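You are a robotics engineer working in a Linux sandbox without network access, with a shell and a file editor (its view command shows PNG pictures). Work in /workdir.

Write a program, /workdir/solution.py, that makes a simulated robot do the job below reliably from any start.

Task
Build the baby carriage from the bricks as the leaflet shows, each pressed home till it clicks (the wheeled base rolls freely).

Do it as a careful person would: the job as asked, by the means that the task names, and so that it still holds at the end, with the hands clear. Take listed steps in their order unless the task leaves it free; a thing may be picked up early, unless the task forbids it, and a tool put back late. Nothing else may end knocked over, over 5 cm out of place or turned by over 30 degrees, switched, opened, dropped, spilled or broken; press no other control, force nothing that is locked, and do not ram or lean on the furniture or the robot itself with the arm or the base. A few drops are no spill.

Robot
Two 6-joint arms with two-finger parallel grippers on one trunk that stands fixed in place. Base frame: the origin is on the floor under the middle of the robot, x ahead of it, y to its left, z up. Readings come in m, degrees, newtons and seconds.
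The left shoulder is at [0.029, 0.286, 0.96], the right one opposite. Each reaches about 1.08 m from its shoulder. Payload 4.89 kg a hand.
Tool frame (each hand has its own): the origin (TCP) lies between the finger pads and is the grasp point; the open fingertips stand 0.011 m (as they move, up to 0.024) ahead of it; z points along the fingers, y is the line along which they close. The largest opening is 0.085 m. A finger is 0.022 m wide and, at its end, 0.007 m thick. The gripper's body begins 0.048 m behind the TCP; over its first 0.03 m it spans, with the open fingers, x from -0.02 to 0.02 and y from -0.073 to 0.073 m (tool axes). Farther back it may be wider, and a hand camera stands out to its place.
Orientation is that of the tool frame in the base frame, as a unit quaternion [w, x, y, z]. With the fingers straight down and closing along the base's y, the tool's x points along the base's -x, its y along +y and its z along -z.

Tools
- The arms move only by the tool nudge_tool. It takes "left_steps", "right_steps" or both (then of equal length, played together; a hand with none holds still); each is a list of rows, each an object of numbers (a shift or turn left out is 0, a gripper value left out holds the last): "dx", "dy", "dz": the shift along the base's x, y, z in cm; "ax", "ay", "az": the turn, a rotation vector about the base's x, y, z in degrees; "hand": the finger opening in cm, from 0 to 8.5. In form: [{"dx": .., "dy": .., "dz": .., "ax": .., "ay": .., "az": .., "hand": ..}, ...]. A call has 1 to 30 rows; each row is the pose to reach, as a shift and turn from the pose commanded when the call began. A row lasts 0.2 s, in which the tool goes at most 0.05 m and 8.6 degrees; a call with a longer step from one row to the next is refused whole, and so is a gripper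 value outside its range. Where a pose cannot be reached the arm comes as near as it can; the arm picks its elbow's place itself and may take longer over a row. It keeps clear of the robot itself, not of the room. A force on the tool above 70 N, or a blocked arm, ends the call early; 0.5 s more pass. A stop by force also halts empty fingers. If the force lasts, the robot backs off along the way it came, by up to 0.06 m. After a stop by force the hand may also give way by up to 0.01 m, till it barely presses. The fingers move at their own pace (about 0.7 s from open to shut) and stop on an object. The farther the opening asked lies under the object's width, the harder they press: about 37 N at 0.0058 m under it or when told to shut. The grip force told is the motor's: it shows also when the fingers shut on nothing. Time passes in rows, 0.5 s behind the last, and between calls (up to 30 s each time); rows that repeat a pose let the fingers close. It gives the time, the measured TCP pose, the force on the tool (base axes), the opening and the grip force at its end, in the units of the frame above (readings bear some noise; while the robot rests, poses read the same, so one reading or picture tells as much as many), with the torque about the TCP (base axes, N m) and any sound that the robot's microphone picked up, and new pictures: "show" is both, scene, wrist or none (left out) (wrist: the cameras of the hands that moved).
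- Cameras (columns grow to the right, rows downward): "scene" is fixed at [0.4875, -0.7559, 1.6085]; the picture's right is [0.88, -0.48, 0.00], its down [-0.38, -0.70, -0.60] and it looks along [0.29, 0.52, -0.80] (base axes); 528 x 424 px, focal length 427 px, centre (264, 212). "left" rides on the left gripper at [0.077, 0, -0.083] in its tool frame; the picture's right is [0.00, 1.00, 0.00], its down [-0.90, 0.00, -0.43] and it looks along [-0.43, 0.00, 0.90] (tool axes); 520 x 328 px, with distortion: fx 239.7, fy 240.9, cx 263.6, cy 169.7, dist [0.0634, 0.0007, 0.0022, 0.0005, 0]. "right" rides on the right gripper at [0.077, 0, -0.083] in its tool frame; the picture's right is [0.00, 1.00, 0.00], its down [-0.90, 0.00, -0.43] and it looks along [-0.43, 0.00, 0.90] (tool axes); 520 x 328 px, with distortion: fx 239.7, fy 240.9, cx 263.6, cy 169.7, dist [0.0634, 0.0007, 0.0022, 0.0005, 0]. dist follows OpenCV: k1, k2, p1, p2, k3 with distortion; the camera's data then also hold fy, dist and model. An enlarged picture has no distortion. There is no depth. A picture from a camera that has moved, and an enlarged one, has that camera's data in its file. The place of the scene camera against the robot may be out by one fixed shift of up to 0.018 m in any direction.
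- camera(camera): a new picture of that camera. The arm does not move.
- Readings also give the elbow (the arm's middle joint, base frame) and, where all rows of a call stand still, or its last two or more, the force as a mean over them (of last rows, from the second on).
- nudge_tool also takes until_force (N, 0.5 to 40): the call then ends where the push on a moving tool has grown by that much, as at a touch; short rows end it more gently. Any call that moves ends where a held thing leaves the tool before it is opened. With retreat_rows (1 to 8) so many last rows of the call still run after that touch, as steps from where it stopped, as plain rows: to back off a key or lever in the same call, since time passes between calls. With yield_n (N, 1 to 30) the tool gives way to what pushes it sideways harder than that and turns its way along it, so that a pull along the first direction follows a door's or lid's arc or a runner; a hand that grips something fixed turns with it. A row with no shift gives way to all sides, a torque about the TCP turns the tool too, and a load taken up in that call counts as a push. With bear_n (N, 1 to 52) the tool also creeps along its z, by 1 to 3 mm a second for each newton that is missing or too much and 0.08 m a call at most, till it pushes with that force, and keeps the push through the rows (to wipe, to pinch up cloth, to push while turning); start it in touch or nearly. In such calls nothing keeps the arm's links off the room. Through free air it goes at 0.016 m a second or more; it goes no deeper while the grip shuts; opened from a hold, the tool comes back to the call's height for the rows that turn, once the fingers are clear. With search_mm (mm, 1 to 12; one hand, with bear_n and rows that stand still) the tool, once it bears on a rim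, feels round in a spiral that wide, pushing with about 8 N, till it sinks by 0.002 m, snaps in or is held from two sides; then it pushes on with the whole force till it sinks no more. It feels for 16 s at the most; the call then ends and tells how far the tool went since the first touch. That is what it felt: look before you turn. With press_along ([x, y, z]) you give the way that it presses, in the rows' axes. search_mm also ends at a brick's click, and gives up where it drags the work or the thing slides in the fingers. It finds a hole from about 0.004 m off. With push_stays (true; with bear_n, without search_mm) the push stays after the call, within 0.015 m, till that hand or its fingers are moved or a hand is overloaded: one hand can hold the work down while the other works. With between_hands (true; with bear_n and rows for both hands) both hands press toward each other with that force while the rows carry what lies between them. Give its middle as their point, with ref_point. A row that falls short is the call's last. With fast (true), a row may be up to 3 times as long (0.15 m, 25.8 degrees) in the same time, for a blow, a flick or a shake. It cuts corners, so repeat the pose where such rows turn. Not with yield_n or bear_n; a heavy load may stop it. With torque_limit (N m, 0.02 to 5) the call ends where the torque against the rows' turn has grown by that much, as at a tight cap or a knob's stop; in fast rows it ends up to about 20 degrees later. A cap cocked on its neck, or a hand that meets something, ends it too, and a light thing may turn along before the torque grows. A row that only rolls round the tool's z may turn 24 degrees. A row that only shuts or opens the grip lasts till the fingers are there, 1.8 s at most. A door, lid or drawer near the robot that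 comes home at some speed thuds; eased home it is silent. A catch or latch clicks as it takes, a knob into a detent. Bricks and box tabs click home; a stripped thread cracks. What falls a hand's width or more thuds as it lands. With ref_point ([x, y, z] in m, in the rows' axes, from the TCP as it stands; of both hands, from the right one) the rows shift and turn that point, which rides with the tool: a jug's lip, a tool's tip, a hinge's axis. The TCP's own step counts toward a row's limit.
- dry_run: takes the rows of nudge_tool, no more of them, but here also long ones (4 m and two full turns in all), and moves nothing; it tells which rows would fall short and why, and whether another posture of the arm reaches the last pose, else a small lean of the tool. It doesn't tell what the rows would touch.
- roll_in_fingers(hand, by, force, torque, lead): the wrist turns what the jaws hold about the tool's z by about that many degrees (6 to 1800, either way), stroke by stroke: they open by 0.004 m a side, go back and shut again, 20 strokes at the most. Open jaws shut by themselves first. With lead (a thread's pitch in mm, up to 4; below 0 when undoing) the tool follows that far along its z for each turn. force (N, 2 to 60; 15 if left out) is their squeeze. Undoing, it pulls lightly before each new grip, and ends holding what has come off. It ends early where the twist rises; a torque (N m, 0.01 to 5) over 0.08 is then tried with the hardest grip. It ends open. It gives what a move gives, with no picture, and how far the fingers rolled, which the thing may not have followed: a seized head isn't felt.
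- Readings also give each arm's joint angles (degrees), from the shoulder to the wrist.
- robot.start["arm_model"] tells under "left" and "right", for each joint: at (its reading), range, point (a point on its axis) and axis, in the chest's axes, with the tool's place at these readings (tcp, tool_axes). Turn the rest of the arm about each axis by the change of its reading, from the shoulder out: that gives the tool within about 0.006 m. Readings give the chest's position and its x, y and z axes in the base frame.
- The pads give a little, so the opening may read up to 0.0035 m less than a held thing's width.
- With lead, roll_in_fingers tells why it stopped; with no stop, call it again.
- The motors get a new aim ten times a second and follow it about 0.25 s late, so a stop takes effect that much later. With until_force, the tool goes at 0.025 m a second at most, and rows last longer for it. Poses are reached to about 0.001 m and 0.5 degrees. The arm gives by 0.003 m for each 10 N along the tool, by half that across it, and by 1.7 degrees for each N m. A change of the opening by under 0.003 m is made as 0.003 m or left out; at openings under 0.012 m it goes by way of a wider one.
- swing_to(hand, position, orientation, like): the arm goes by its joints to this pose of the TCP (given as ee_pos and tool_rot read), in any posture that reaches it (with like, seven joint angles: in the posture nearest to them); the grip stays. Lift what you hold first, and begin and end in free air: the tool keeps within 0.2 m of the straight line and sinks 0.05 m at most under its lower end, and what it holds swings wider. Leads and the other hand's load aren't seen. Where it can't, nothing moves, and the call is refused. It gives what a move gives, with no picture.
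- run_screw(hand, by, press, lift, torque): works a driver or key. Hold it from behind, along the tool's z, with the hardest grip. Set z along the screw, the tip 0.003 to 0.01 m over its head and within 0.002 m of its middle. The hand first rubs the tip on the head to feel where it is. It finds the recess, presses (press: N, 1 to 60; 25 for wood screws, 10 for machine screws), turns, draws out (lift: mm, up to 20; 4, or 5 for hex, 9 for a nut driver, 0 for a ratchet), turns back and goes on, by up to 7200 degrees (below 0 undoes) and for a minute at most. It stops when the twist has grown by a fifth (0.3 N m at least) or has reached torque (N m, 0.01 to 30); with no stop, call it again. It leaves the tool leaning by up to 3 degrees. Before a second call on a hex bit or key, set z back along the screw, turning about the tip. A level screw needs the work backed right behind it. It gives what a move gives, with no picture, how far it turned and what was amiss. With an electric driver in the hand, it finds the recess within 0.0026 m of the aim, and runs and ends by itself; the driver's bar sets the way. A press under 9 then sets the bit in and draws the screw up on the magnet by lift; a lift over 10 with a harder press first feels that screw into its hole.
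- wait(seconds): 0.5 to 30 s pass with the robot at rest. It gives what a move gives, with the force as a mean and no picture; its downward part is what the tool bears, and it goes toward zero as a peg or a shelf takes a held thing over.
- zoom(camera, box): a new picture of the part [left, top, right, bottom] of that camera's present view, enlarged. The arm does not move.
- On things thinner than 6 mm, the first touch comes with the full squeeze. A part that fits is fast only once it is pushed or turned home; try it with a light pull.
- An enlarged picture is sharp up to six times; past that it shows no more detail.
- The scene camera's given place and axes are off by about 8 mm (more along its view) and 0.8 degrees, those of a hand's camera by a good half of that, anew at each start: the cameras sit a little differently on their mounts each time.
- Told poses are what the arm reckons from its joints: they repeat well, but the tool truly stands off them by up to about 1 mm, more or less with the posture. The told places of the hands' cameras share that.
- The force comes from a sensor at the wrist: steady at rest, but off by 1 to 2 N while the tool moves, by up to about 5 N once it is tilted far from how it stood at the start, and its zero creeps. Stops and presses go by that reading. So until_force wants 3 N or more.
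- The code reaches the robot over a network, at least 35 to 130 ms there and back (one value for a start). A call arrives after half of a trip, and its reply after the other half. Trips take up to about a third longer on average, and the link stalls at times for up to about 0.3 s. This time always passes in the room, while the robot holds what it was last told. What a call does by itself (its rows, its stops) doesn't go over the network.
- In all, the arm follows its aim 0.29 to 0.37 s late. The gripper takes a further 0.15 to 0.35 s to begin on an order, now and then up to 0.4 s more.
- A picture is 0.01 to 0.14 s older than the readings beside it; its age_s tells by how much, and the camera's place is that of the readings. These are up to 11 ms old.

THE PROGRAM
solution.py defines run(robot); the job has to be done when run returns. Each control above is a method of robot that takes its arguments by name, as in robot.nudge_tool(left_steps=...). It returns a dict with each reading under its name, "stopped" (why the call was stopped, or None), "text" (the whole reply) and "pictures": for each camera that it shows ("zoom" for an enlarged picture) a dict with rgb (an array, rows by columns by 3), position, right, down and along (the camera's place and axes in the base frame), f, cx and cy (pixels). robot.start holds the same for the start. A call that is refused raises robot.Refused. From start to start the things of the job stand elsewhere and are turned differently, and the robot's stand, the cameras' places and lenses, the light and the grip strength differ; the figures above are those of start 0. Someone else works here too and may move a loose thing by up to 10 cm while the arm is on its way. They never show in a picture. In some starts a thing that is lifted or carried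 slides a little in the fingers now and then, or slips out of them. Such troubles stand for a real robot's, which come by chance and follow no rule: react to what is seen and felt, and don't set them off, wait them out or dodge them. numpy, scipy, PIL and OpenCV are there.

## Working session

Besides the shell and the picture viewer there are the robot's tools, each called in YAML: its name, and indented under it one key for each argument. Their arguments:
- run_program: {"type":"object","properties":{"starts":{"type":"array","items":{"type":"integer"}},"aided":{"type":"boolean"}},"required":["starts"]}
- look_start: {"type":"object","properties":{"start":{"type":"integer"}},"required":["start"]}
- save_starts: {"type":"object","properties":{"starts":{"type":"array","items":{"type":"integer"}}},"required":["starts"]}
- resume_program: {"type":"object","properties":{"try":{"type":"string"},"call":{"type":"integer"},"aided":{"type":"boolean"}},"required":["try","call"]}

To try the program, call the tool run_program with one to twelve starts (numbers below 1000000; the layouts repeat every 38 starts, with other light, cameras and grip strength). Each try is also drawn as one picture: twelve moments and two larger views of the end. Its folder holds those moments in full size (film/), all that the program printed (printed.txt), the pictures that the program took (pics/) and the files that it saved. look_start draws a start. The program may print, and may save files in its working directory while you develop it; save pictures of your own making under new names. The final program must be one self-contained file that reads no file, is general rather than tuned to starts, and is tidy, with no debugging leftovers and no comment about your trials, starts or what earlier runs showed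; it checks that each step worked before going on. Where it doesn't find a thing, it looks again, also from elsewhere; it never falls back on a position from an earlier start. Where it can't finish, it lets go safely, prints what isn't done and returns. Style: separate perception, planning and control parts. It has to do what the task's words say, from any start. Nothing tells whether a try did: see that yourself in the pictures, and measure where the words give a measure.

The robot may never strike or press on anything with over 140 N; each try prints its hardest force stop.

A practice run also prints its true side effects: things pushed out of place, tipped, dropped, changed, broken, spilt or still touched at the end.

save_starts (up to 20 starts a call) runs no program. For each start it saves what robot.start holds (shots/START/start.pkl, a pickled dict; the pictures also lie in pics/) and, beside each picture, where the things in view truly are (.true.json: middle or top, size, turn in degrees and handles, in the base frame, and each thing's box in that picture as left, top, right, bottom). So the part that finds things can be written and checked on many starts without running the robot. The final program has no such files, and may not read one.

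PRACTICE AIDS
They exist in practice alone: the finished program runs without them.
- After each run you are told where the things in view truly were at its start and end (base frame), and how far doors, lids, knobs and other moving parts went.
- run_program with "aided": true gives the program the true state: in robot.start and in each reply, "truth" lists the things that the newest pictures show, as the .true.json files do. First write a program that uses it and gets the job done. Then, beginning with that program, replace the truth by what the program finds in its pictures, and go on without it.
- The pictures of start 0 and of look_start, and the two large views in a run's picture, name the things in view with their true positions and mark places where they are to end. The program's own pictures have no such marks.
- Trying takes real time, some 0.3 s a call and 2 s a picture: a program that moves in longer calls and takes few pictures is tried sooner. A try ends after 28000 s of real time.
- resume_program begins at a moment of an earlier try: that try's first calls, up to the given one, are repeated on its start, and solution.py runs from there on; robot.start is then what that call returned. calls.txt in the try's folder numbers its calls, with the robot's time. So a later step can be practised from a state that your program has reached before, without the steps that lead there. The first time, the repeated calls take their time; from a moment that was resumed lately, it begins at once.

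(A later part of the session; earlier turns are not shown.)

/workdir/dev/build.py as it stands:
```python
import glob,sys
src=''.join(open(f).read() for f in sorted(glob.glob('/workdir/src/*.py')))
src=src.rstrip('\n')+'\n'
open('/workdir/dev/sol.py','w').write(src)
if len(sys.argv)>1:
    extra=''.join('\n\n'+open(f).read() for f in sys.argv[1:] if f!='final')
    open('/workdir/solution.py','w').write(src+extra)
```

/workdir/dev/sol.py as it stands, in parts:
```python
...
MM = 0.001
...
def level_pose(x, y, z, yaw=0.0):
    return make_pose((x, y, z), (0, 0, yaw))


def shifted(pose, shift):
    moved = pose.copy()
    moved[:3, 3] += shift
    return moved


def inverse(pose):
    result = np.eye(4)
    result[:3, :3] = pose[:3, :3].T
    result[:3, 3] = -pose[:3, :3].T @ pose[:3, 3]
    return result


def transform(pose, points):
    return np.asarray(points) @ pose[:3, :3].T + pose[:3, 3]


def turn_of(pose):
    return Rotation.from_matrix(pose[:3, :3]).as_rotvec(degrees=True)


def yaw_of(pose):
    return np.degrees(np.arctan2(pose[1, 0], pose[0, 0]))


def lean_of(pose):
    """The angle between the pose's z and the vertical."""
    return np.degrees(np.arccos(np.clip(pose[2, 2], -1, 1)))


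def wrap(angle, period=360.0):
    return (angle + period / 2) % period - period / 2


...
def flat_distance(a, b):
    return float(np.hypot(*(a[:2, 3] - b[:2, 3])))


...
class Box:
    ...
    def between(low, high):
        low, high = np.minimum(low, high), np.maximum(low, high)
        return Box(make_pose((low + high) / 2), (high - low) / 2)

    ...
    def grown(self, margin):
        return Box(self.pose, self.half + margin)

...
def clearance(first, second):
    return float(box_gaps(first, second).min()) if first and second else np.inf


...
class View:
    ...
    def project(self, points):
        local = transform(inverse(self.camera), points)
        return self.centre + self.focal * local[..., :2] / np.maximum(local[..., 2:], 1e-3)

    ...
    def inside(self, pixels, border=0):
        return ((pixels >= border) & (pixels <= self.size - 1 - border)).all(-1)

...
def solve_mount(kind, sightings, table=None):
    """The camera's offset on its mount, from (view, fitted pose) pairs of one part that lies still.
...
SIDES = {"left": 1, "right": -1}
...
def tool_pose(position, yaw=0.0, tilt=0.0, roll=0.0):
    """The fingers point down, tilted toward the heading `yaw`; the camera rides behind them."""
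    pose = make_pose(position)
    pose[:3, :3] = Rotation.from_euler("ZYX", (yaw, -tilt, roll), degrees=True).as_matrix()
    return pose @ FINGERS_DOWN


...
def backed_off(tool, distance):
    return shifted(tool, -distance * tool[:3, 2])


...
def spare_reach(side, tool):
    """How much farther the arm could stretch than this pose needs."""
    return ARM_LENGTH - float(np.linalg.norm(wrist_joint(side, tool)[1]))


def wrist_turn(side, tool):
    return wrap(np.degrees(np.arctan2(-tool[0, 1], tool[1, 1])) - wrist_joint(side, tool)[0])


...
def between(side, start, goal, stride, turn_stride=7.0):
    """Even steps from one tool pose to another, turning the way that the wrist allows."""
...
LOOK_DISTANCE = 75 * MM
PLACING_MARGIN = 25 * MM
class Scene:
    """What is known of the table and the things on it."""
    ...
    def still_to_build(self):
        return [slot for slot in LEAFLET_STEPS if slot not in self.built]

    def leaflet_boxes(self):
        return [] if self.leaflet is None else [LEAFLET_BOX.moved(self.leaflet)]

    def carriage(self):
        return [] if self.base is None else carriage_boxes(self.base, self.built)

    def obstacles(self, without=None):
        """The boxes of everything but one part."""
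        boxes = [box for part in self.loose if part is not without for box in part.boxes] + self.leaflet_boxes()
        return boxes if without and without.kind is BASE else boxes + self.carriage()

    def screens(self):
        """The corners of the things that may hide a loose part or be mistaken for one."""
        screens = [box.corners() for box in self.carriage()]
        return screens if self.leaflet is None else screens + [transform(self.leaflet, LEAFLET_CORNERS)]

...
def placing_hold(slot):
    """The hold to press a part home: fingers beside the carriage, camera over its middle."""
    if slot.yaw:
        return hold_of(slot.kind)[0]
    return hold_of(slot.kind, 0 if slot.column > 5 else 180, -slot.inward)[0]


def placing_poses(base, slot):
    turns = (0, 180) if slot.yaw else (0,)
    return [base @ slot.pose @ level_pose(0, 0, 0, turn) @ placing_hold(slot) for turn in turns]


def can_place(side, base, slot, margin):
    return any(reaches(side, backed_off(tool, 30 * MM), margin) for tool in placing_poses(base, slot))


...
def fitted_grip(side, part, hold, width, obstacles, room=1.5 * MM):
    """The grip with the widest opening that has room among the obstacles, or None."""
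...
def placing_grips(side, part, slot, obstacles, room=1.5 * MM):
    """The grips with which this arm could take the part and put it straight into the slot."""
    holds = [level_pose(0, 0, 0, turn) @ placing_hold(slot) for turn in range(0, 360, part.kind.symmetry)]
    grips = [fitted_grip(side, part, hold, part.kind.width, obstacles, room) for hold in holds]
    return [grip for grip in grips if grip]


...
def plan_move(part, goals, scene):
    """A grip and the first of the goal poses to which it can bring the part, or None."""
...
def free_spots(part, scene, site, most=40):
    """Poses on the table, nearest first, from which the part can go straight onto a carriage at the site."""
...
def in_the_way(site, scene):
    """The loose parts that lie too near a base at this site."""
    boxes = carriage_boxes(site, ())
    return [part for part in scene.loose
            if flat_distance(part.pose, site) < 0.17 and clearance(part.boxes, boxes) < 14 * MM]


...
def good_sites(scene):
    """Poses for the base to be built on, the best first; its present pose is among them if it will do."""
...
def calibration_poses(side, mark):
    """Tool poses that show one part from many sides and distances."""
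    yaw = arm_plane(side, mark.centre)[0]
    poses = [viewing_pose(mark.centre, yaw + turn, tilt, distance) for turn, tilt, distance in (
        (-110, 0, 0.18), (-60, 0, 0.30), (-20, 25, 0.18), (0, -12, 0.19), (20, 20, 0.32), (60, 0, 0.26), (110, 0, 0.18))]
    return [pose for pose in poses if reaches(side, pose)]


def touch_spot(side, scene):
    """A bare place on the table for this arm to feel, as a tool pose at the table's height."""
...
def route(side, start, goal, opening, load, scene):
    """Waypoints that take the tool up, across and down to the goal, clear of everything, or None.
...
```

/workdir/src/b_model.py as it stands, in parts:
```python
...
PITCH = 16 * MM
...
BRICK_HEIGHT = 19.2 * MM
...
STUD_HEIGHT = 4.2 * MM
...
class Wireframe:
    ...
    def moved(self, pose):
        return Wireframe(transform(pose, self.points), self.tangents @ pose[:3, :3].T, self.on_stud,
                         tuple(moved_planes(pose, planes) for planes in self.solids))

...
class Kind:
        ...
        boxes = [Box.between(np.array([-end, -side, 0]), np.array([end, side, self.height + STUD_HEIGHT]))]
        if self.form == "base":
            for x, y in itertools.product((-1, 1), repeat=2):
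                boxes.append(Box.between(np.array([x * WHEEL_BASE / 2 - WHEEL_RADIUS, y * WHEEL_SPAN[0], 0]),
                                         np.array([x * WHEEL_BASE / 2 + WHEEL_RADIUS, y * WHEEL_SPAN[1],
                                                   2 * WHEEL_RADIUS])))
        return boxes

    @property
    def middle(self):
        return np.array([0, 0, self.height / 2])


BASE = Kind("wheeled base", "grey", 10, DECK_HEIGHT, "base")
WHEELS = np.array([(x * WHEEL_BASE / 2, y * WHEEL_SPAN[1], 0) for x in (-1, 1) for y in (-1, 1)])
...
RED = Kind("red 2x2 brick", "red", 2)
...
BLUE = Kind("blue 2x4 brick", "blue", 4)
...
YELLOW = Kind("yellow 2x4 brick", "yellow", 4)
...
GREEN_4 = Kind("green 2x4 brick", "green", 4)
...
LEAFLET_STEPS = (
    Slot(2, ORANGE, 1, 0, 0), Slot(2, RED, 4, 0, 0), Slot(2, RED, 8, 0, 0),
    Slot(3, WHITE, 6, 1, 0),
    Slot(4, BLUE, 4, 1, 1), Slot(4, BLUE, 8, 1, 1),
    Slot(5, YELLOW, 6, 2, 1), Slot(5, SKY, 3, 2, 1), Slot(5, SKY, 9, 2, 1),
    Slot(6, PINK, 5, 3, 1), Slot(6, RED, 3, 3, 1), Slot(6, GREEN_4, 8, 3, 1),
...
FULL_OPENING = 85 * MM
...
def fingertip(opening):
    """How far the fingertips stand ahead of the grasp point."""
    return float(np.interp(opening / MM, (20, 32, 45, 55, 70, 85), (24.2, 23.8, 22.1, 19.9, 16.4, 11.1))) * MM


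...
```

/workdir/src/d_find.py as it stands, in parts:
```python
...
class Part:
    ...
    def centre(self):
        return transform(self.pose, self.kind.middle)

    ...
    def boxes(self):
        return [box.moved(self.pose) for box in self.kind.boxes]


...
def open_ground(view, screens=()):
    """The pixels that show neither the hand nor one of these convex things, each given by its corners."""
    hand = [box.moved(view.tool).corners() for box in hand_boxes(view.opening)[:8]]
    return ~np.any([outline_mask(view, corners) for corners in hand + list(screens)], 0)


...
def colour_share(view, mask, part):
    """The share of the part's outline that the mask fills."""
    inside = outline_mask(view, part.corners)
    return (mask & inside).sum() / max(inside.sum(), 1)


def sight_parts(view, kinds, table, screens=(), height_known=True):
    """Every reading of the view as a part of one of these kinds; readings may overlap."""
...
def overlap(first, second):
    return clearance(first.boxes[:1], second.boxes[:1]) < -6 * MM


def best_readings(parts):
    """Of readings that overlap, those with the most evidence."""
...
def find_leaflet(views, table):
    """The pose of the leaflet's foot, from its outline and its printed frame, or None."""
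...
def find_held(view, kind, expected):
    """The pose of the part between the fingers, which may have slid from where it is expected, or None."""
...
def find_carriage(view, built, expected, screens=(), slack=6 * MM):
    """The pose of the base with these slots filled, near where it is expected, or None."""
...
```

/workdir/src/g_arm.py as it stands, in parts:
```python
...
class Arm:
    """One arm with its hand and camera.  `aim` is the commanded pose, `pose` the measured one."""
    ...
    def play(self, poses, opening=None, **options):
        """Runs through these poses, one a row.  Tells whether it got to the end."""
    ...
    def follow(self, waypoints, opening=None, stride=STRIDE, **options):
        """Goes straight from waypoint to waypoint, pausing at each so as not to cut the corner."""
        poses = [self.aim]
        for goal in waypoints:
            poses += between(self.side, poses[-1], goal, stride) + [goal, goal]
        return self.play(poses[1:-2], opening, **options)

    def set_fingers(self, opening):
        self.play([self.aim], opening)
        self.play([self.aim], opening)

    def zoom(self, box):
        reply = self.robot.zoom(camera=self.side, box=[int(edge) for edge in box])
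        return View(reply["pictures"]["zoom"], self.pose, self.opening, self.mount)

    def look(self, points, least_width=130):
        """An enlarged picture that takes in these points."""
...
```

```bash
cd /workdir && cat > src/h_job.py <<'E'


# =============================================================================
# Control: the job
# =============================================================================

PARKED = (0.62, 0.5, 1.0)
SURVEY_ROWS = ((0.67, 0), (0.81, 0), (0.88, 15))
SURVEY_BOXES = ((0, 0, 325, 205), (195, 0, 520, 205))
WORK_BOX = (80, 36, 440, 263)
TOUCH_FORCE = 4.0
LOOSE_KINDS = tuple(dict.fromkeys(slot.kind for slot in LEAFLET_STEPS))


class Trouble(Exception):
    """A step did not work out; it may after a fresh look."""


class Builder:
    def __init__(self, robot):
        self.arms = {side: Arm(robot, side) for side in SIDES}
        self.scene = Scene()
        self.site = None
        self.working = None
        self.held = None  # the part in the working hand, posed in the tool frame

    # --- moving about ---------------------------------------------------------

    def use(self, side):
        """The arm of this side, once the other is out of its way."""
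        if self.working and self.working.side != side:
            self.park()
        self.working = self.arms[side]
        return self.working

    def park(self):
        self.travel(tool_pose(np.multiply(PARKED, (1, SIDES[self.working.side], 1))))
        self.working = None

    def travel(self, goal, opening=None):
        arm = self.working
        load = self.held.boxes if self.held else []
        waypoints = route(arm.side, arm.aim, goal, max(arm.opening, opening or 0), load, self.scene)
        if waypoints is None:
            raise Trouble("no clear way for the arm")
        if not arm.follow(waypoints, opening):
            raise Trouble(arm.stopped)

    def feel_down(self, depth):
        """Lowers the tool gently till it touches something; tells whether it did."""
        arm = self.working
        return not arm.follow([shifted(arm.aim, (0, 0, -depth))], stride=1 * MM, until_force=TOUCH_FORCE)

    # --- getting to know the scene --------------------------------------------

    def survey(self, shift=0.0):
        """Pictures of the whole table, by side."""
        views = {}
        for side in SIDES:
            arm, views[side] = self.use(side), []
            for x, tilt in SURVEY_ROWS:
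                self.travel(tool_pose((x - abs(shift) / 3, SIDES[side] * (0.33 + shift), 1.05), 0, tilt), FULL_OPENING)
                views[side] += [arm.zoom(box) for box in SURVEY_BOXES]
        return views

    def calibrate(self, side, views):
        """Finds how the hand's camera sits from one brick seen from many sides; returns the sightings."""
        arm, scene = self.use(side), self.scene
        marks = best_readings([part for view in views[:4] for part in sight_parts(
            view, (BLUE, YELLOW, GREEN_4, RED), scene.table, scene.screens(), height_known=False)])
        marks.sort(key=lambda part: -min(spare_reach(side, tool_pose(part.centre)), 0.12) - part.evidence / 4000)
        for mark in marks[:3]:
            sightings = []
            for pose in calibration_poses(side, mark):
                self.travel(pose)
                view = arm.look(mark.boxes[0].grown(25 * MM).corners())
                part = same_part(mark, sight_parts(view, [mark.kind], mark.pose[2, 3], height_known=False), 25 * MM)
                if part:
                    sightings.append((view, part.pose))
            while len(sightings) >= 5:
                mount, pose, misfits = solve_mount(mark.kind, sightings)
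                if misfits.max() < 2 * MM:
                    arm.mount, scene.table = mount, pose[2, 3]
                    return mark.kind, sightings
                del sightings[misfits.argmax()]
        raise Trouble("the camera could not be checked")

    def feel_table(self, side):
        arm = self.use(side)
        spot = touch_spot(side, self.scene)
        self.travel(backed_off(spot, fingertip(0) + 40 * MM), 20 * MM)
        arm.follow([backed_off(spot, fingertip(0) + 10 * MM)], until_force=TOUCH_FORCE)
        touched = self.feel_down(20 * MM)
        height = arm.pose[2, 3] - fingertip(arm.opening)
        arm.follow([shifted(arm.aim, (0, 0, 40 * MM))])
        return height if touched and abs(height - self.scene.table) < 8 * MM else None

    def map_scene(self, views):
        scene = self.scene
        for side in SIDES:
            for view in views[side]:
                view.mount = self.arms[side].mount
        views = [view for side in SIDES for view in views[side]]
        if not scene.built:
            scene.base = None
            bases = best_readings([part for view in views
                                   for part in sight_parts(view, [BASE], scene.table, scene.screens())])
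            if not bases:
                raise Trouble("the base is not to be seen")
            scene.base = bases[0].pose
        wanted = [slot.kind for slot in scene.still_to_build()]
        readings = best_readings([part for view in views for part in sight_loose(view, scene)])
        scene.loose = [part for kind in set(wanted)
                       for part in [part for part in readings if part.kind is kind][:wanted.count(kind)]]
        if scene.ground is None:
            corners = np.vstack([part.corners for part in scene.loose] + [transform(scene.base, WHEELS)])
            scene.ground = ConvexHull(corners[:, :2]).equations

    def get_ready(self):
        scene = self.scene
        views = self.survey()
        far_views = [view for side in SIDES for view in views[side][-2:]]
        scene.leaflet = find_leaflet(far_views, scene.table)
        sightings = {side: self.calibrate(side, views[side]) for side in reversed(SIDES)}
        self.map_scene(views)
        heights = []
        for side in SIDES:
            height = self.feel_table(side)
            if height is not None:
                self.arms[side].mount = solve_mount(*sightings[side], height)[0]
                heights.append(height)
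        scene.table = float(np.mean(heights)) if heights else scene.table
        scene.base[2, 3] = scene.table
        for part in scene.loose:
            part.pose[2, 3] = scene.table
        scene.leaflet = find_leaflet(far_views, scene.table)

    # --- handling parts -------------------------------------------------------

    def look_closely(self, grip):
        """Looks at the part from above the grip and returns the grip, corrected."""
        arm, scene, part = self.use(grip.side), self.scene, grip.part
        self.travel(backed_off(grip.tool, LOOK_DISTANCE + 35 * MM * (part.kind is BASE)), FULL_OPENING)
        view = arm.look(part.boxes[0].grown(np.array([35, 45, 0]) * MM).corners())
        if part.kind is BASE:
            seen = same_part(part, best_readings(sight_parts(view, [BASE], scene.table))[:1], 0.15)
            scene.base = seen.pose if seen else scene.base
        update_loose(view, scene)
        if part.kind is not BASE:
            seen = same_part(part, scene.loose, 12 * MM)
        if seen is None or seen is part:
            raise Trouble(f"the {part.kind.name} is not where it was")
        grip = fitted_grip(grip.side, seen, grip.hold, grip.width, scene.obstacles(without=seen), room=0.5 * MM)
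        if grip is None:
            raise Trouble(f"no room to take the {part.kind.name}")
        return grip

    def take(self, grip):
        arm, kind = self.working, grip.part.kind
        arm.follow([backed_off(grip.tool, 35 * MM)], grip.opening)
        arm.set_fingers(grip.opening)
        arrived = arm.follow([grip.tool], until_force=TOUCH_FORCE + 2)
        if arrived:
            arm.set_fingers(0)
        if not arrived or abs(arm.opening - grip.width) > 1.5 * MM:
            if arrived:
                arm.set_fingers(grip.opening)
            arm.follow([backed_off(arm.aim, 40 * MM)])
            raise Trouble(f"the fingers did not close on the {kind.name}")
        self.held = Part(kind, inverse(arm.pose) @ grip.part.pose)
        self.held.pose[1, 3] -= self.held.centre[1]
        if kind is BASE:
            self.scene.base = None
        else:
            self.scene.loose.remove(grip.part)
        if not arm.follow([shifted(arm.aim, (0, 0, 40 * MM))]):
            raise Trouble(arm.stopped)

    def check_held(self, view):
        pose = find_held(view, self.held.kind, view.tool @ self.held.pose)
        if pose is None:
            raise Trouble(f"the {self.held.kind.name} is not in the fingers as it should be")
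        self.held.pose = inverse(view.tool) @ pose

    def let_go(self):
        arm = self.working
        arm.set_fingers(min(arm.opening + 10 * MM, FULL_OPENING))
        self.held = None
        arm.follow([shifted(arm.aim, (0, 0, 35 * MM))])

    def put_down(self, goal):
        arm, kind = self.working, self.held.kind
        self.travel(shifted(goal @ inverse(self.held.pose), (0, 0, 35 * MM)))
        self.check_held(arm.zoom(WORK_BOX))
        arm.follow([shifted(goal @ inverse(self.held.pose), (0, 0, 4 * MM))], until_force=TOUCH_FORCE + 2)
        self.feel_down(12 * MM)
        self.let_go()
        if kind is BASE:
            self.scene.base = goal
        else:
            self.scene.loose.append(Part(kind, goal))

    def move(self, part, goals):
        plan = plan_move(part, goals, self.scene)
        if plan is None:
            raise Trouble(f"no way to move the {part.kind.name}")
        print(f"moving the {part.kind.name}")
        self.take(self.look_closely(plan[0]))
        self.put_down(plan[1])

    def prepare_site(self):
        scene = self.scene
        self.site = site = next(good_sites(scene))
        if site is scene.base:
            return
        while in_the_way(site, scene):
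            part = in_the_way(site, scene)[0]
            self.move(part, free_spots(part, scene, site))
        self.move(Part(BASE, scene.base), [site, site @ level_pose(0, 0, 0, 180)])
        if abs(wrap(yaw_of(scene.base) - yaw_of(site))) > 90:
            scene.base = scene.base @ level_pose(0, 0, 0, 180)

    # --- building -------------------------------------------------------------

    def fetch(self, slot):
        scene = self.scene
        while True:
            parts = [part for part in scene.loose if part.kind is slot.kind]
            sides = [side for side in SIDES if can_place(side, scene.base, slot, PLACING_MARGIN)]
            grips = [grip for part in parts for side in sides
                     for grip in placing_grips(side, part, slot, scene.obstacles(without=part))]
            if grips:
                return self.take(self.look_closely(min(grips, key=grip_cost)))
            self.move(parts[0], free_spots(parts[0], scene, scene.base))

    def sight_work(self, slot):
        """From one picture, the held part's pose and the pose that it has in its slot."""
        arm, scene = self.working, self.scene
        view = arm.zoom(WORK_BOX)
        self.check_held(view)
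        held = view.tool @ self.held.pose
        base = find_carriage(view, scene.built, scene.base, slot.kind.wireframe.moved(held).solids)
        if base is None:
            raise Trouble("the carriage is not where it was")
        scene.base = level_pose(*base[:2, 3], scene.table, yaw_of(base))
        return held, nearest_turn(slot.kind, base @ slot.pose, held)

    def line_up(self, slot):
        arm, scene = self.working, self.scene
        aside = sum(np.sign(slot.column - other.column) for other in scene.built if slot.abuts(other))
        tool = min(placing_poses(scene.base, slot), key=lambda tool: abs(wrist_turn(arm.side, tool)))
        self.travel(shifted(tool, (0, 0, 16 * MM + bool(aside) * BRICK_HEIGHT)))
        for gap, offset in ((3 * MM, aside * 2 * MM), (1 * MM, 0), (1 * MM, 0), (1 * MM, 0)):
            held, seat = self.sight_work(slot)
            goal = shifted(seat, (0, 0, STUD_HEIGHT + gap) + offset * scene.base[:3, 0])
            error = inverse(goal) @ held
            self.debug("line", slot, error)
            if np.linalg.norm(error[:2, 3]) < 0.35 * MM and abs(yaw_of(error)) < 0.6 and abs(error[2, 3]) < 1 * MM:
                return
            tool = goal @ inverse(held) @ arm.pose
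            above = shifted(tool, (0, 0, max(arm.aim[2, 3] - tool[2, 3], 0)))
            arm.follow([above, tool] if above[2, 3] > tool[2, 3] + 4 * MM else [tool], stride=8 * MM)
            arm.settle(tool)

    def debug(self, *args):
        pass

    def press(self, slot):
        arm = self.working
        start = arm.aim
        arm.follow([shifted(start, (0, 0, -15 * MM))], stride=2 * MM)
        clicked = arm.clicked
        arm.follow([shifted(start, (0, 0, arm.pose[2, 3] - start[2, 3]))])
        return clicked

    def add(self, slot):
        self.fetch(slot)
        self.line_up(slot)
        if not self.press(slot):
            raise Trouble("no click")
        self.let_go()
        self.scene.built.append(slot)

    def build(self):
        self.get_ready()
        self.prepare_site()
        for slot in LEAFLET_STEPS:
            self.add(slot)
        self.park()
E
python3 - <<'E'
s=open('/workdir/src/d_find.py').read()
s+='''

def nearest_turn(kind, pose, like):
    """Of the poses in which the part looks the same as in this one, the one turned most like another."""
    turns = [pose @ level_pose(0, 0, 0, turn) for turn in range(0, 360, kind.symmetry)]
    return max(turns, key=lambda turned: np.trace(turned[:3, :3].T @ like[:3, :3]))


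def same_part(part, readings, distance):
    """The nearest reading of the part's kind within this distance, turned like the part, or None."""
    found = min((other for other in readings if other.kind is part.kind), default=None,
                key=lambda other: flat_distance(other.pose, part.pose))
    if found is None or flat_distance(found.pose, part.pose) > distance:
        return None
    found.pose = nearest_turn(part.kind, found.pose, part.pose)
    return found


def sight_loose(view, scene):
    """The readings of a view as parts that are still wanted and lie clear of the carriage."""
    kinds = dict.fromkeys(slot.kind for slot in scene.still_to_build())
    return [part for part in sight_parts(view, kinds, scene.table, scene.screens())
            if clearance(part.boxes, scene.carriage() + scene.leaflet_boxes()) > -5 * MM]


def update_loose(view, scene):
    """Brings the scene's loose parts up to date as far as the view shows them."""
    free = open_ground(view, scene.screens())

    def in_sight(part):
        pixels = view.project(part.corners)
        return view.inside(pixels).mean() > 0.85 and colour_share(view, free, part) > 0.7

    unseen = [part for part in scene.loose if not in_sight(part)]
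    seen = [part for part in best_readings(sight_loose(view, scene))
            if in_sight(part) or not any(overlap(part, other) for other in unseen)]
    scene.loose = seen + [part for part in unseen if not any(overlap(part, other) for other in seen)]
'''
open('/workdir/src/d_find.py','w').write(s)
s=open('/workdir/src/b_model.py').read()
s=s.replace('''    @property
    def pose(self):
        height''','''    def abuts(self, other):
        level = (self.bricks_below, self.plates_below) == (other.bricks_below, other.plates_below)
        return level and abs(self.column - other.column) * PITCH < (self.kind.length + other.kind.length) / 2 + 2 * MM

    @property
    def pose(self):
        height''')
open('/workdir/src/b_model.py','w').write(s)
s=open('/workdir/src/g_arm.py').read()
s=s.replace('''            poses += between(self.side, poses[-1], goal, stride) + [goal, goal]
        return self.play(poses[1:-2], opening, **options)
''','''            if not np.allclose(goal, poses[-1], atol=1e-5):
                poses += between(self.side, poses[-1], goal, stride) + [goal, goal]
        return self.play(poses[1:-2] or poses, opening, **options)

    def settle(self, goal, tolerance=0.25 * MM):
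        """Makes up for the little by which the joints stop short of their aim."""
        for _ in range(3):
            if np.linalg.norm((goal - self.pose)[:2, 3]) < tolerance:
                return
            self.play([goal @ inverse(self.pose) @ self.aim])
''')
open('/workdir/src/g_arm.py','w').write(s)
E
cat > dev/wrap.py <<'E'
import pickle, traceback, builtins, time
np.set_printoptions(precision=2,suppress=True,linewidth=220)
NOW=[0.0,0]; VIEWS=[]
def LOG(*a):
    with open('log.txt','a') as f: builtins.print('%6.1f #%d'%tuple(NOW),*a,file=f)
print=LOG
class Spy:
    def __init__(s,robot): s.robot=robot; s.start=robot.start; s.Refused=robot.Refused; s.truth=robot.start.get('truth')
    def __getattr__(s,name):
        def call(**k):
            r=getattr(s.robot,name)(**k); NOW[0]=r.get('t',NOW[0]); NOW[1]+=1; s.last=r
            if r.get('truth'): s.truth=r['truth']
            if name=='nudge_tool':
                h='left' if 'left_steps' in k else 'right'
                odd=[l[:150] for l in r['text'].split('\n') if not l.startswith(('left_','right_','chest','t:','left joints','right joints'))]
                with open('moves.txt','a') as f: builtins.print('%6.1f #%d'%tuple(NOW),h,len(k[h+'_steps']),np.array(list(k[h+'_steps'][-1].values())),{a:b for a,b in k.items() if 'steps' not in a},r[h+'_ee_pos'],'F',r[h+'_contact_force'],'w',r[h+'_gripper_width'],r[h+'_finger_force'],odd,file=f)
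            return r
        return call
def slim(v): return dict(rgb=v.rgb,f=v.focal,cx=v.centre[0]+.5,cy=v.centre[1]+.5,told=v.told,tool=v.tool,opening=v.opening,mount=v.mount)
def p6(T): return np.r_[T[:3,3]*1000,turn_of(T)]
def _debug(self,tag,slot,error): LOG('   ',tag,slot.kind.name,p6(error),'held',p6(self.held.pose@placing_hold(slot))[[0,1,2]],'lean %.1f'%(180-lean_of(self.held.pose)),'base',self.scene.base[:2,3]*1000,'%.1f'%yaw_of(self.scene.base))
Builder.debug=_debug
def run(robot):
    b=Builder(Spy(robot))
    try: main(b)
    except Exception: LOG(traceback.format_exc())
    LOG('cpu %.0f'%time.process_time())
def main(b): b.build()
E
cat > dev/e8.py <<'E'
def _press(self,slot):
    arm=self.working; start=arm.aim; p0=arm.pose; clicked=False
    for d in (2,4,6,8,10,12,14,16,18):
        arm.play([shifted(start,(0,0,-d*MM))])
        LOG('      d',d,(arm.pose-p0)[:3,3]*1000,'F',arm.force,'CLICK' if arm.clicked else '','%.1f'%(arm.opening*1000))
        clicked|=arm.clicked
        if clicked and arm.force[2]>10: break
    arm.follow([shifted(start,(0,0,arm.pose[2,3]-start[2,3]))])
    LOG('      relaxed',(arm.pose-p0)[:3,3]*1000,'F',arm.force)
    return clicked
Builder.press=_press
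E
python3 dev/build.py dev/wrap.py dev/e8.py
```

```text
(no output)
```

run_program:
  starts: [13]
  aided: true

```text
start 13: the program ran to its end; ended at 133 s after 76 calls; force stops 0; side effects: none; picture: runs/014_start13/film.png
truly, at the start (base frame, m): grey wheeled base middle [0.873, 0.053, 0.758], turned 76.0 degrees; red two-by-two brick middle [0.865, -0.13, 0.752], turned 121.0 degrees; red two-by-two brick middle [0.694, -0.391, 0.752], turned -164.0 degrees; orange round brick middle [0.683, 0.474, 0.752], turned -85.0 degrees; white two-by-six building plate middle [0.708, -0.134, 0.745], turned -11.0 degrees; blue two-by-four brick middle [0.615, 0.424, 0.752], turned -43.0 degrees; blue two-by-four brick middle [0.741, -0.248, 0.752], turned -42.0 degrees; light blue two-by-two brick middle [0.845, 0.509, 0.752], turned 101.0 degrees; yellow two-by-four brick middle [0.744, 0.19, 0.752], turned -34.0 degrees; light blue two-by-two brick middle [0.622, -0.242, 0.752], turned 72.0 degrees; pink two-by-two building plate middle [0.866, 0.265, 0.745], turned -151.0 degrees; red two-by-two brick middle [0.747, 0.264, 0.752], turned 84.0 degrees; light green two-by-four brick middle [0.704, 0.353, 0.752], turned 179.0 degrees; red two-by-two brick middle [0.842, -0.225, 0.752], turned 148.0 degrees; light green two-by-three brick middle [0.885, 0.344, 0.752], turned -45.0 degrees; light green two-by-two sloped brick middle [0.633, -0.411, 0.752], turned -98.0 degrees
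truly, at the end (base frame, m): grey wheeled base middle [0.761, 0.0, 0.758], turned 75.0 degrees; red two-by-two brick middle [0.865, -0.13, 0.752], turned 121.0 degrees; red two-by-two brick middle [0.694, -0.391, 0.752], turned -164.0 degrees; orange round brick middle [0.683, 0.474, 0.752], turned -85.0 degrees; white two-by-six building plate middle [0.708, -0.134, 0.745], turned -11.0 degrees; blue two-by-four brick middle [0.615, 0.424, 0.752], turned -43.0 degrees; blue two-by-four brick middle [0.741, -0.248, 0.752], turned -42.0 degrees; light blue two-by-two brick middle [0.845, 0.509, 0.752], turned 101.0 degrees; yellow two-by-four brick middle [0.744, 0.19, 0.752], turned -34.0 degrees; light blue two-by-two brick middle [0.622, -0.242, 0.752], turned 72.0 degrees; pink two-by-two building plate middle [0.866, 0.265, 0.745], turned -151.0 degrees; red two-by-two brick middle [0.747, 0.264, 0.752], turned 84.0 degrees; light green two-by-four brick middle [0.704, 0.353, 0.752], turned 179.0 degrees; red two-by-two brick middle [0.842, -0.225, 0.752], turned 148.0 degrees; light green two-by-three brick middle [0.885, 0.344, 0.752], turned -45.0 degrees; light green two-by-two sloped brick middle [0.633, -0.411, 0.752], turned -98.0 degrees
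```

```bash
cd /workdir; ls; ls runs | tail -5; cat runs/014_start13/log.txt | tail -40; tail -20 runs/014_start13/moves.txt; wc -l src/*.py dev/wrap.py dev/e8.py
```

```text
dev
pics
runs
shots
solution.py
src
start0
013_start5
013_start6
013_start7
013_start9
014_start13
  97.1 #57 moving the wheeled base
 132.5 #76 Traceback (most recent call last):
  File "solution.py", line 1654, in run
    try: main(b)
         ~~~~^^^
  File "solution.py", line 1657, in main
    def main(b): b.build()
                 ~~~~~~~^^
  File "solution.py", line 1626, in build
    self.add(slot)
    ~~~~~~~~^^^^^^
  File "solution.py", line 1615, in add
    self.fetch(slot)
    ~~~~~~~~~~^^^^^^
  File "solution.py", line 1571, in fetch
    return self.take(self.look_closely(min(grips, key=grip_cost)))
                     ~~~~~~~~~~~~~~~~~^^^^^^^^^^^^^^^^^^^^^^^^^^^
  File "solution.py", line 1490, in look_closely
    raise Trouble(f"the {part.kind.name} is not where it was")
<run_path>.Trouble: the orange round brick is not where it was

 132.5 #76 cpu 25
  90.8 #54 right 18 [ 12.    48.   -19.55   0.    -0.     0.     2.  ] {} [0.7395, -0.0195, 0.8042] F [-0.1, 0.6, 0.0] w 0.0195 0.0 []
  92.7 #55 right 2 [ 0.  0. -3.  0.  0.  0.] {'until_force': 4.0} [0.7399, -0.0194, 0.7744] F [-0.2, 0.3, -0.5] w 0.0195 0.2 []
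  96.0 #56 right 21 [ 0.  0. -2.  0. -0.  0.] {'until_force': 4.0} [0.7395, -0.0196, 0.7649] F [-0.1, 0.4, 0.7] w 0.0195 0.0 ["stopped in row 14 (right hand): the force on the tool changed by as much as was asked; the commanded pose now lies on the row's line, as far along as "]
  97.1 #57 right 2 [ 0.  0.  4.  0. -0.  0.] {} [0.7396, -0.0195, 0.8049] F [-0.3, 1.0, -1.0] w 0.0195 0.0 []
 103.8 #58 right 18 [-11.95 -48.04  19.51   0.11  -0.34  -0.11] {} [0.6205, -0.5007, 0.9997] F [-0.3, 1.1, -1.0] w 0.0195 0.1 []
 108.1 #59 left 18 [  25.09  -44.89  -11.61   -0.     -0.   -103.77    8.5 ] {} [0.871, 0.0507, 0.8837] F [0.1, -0.1, 0.0] w 0.0853 0.1 []
 110.6 #61 left 3 [ 0.04  0.12 -7.5   0.   -0.   -0.04  7.75] {} [0.8714, 0.0523, 0.8087] F [0.0, -0.2, 0.1] w 0.0772 0.1 []
 111.5 #62 left 1 [0.   0.   0.   0.   0.   0.   7.75] {} [0.8714, 0.0523, 0.8087] F [-0.2, -0.3, 0.1] w 0.0772 0.1 []
 112.4 #63 left 1 [0.   0.   0.   0.   0.   0.   7.75] {} [0.8714, 0.0523, 0.8087] F [-0.1, -0.2, 0.0] w 0.0772 0.1 []
 114.5 #64 left 2 [ 0.   0.  -3.5 -0.  -0.  -0. ] {'until_force': 6.0} [0.8714, 0.0522, 0.7733] F [0.3, -0.2, 0.1] w 0.0772 0.1 []
 116.4 #65 left 1 [0. 0. 0. 0. 0. 0. 0.] {} [0.8713, 0.0522, 0.7738] F [-1.0, 0.1, 0.8] w 0.0635 27.8 []
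 117.3 #66 left 1 [0. 0. 0. 0. 0. 0. 0.] {} [0.8713, 0.0522, 0.7738] F [-0.7, 0.0, 0.4] w 0.0635 27.6 []
 118.4 #67 left 2 [ 0.  0.  4. -0.  0.  0.] {} [0.8713, 0.0523, 0.8135] F [0.0, -0.3, -1.2] w 0.0635 27.5 []
 120.7 #68 left 8 [-11.13  -5.24  -0.51   0.02   0.16  -1.09] {} [0.7601, 0.0002, 0.8089] F [0.6, -0.2, -0.7] w 0.0635 27.9 []
 122.9 #70 left 2 [ 0.12 -0.02 -3.05 -0.07 -0.05 -0.05] {'until_force': 6.0} [0.7611, -0.0001, 0.7782] F [0.2, -0.3, -0.8] w 0.0635 28.2 []
 125.1 #71 left 13 [ 0.   0.  -1.2 -0.   0.   0. ] {'until_force': 4.0} [0.761, -0.0002, 0.774] F [-0.3, 0.1, 0.9] w 0.0635 27.4 ["stopped in row 8 (left hand): the force on the tool changed by as much as was asked; the commanded pose now lies on the row's line, as far along as th"]
 126.4 #72 left 1 [0.   0.   0.   0.   0.   0.   7.35] {} [0.761, -0.0002, 0.774] F [0.0, -0.1, 0.2] w 0.0735 0.0 []
 127.3 #73 left 1 [0.   0.   0.   0.   0.   0.   7.35] {} [0.761, -0.0002, 0.774] F [0.1, 0.0, 0.4] w 0.0735 0.1 []
 128.4 #74 left 2 [ 0.   0.   3.5 -0.   0.   0. ] {} [0.761, -0.0001, 0.8088] F [0.1, -0.3, -0.2] w 0.0735 0.2 []
 132.5 #75 left 17 [ -8.28  47.34   3.63   0.15  -0.26 110.09   8.5 ] {} [0.6783, 0.4738, 0.8452] F [0.2, -0.2, -0.3] w 0.0853 0.0 []
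  147 src/a_head.py
  243 src/b_model.py
  211 src/c_fit.py
  330 src/d_find.py
   85 src/e_reach.py
  245 src/f_plan.py
   77 src/g_arm.py
  289 src/h_job.py
   28 dev/wrap.py
   11 dev/e8.py
 1666 total
```

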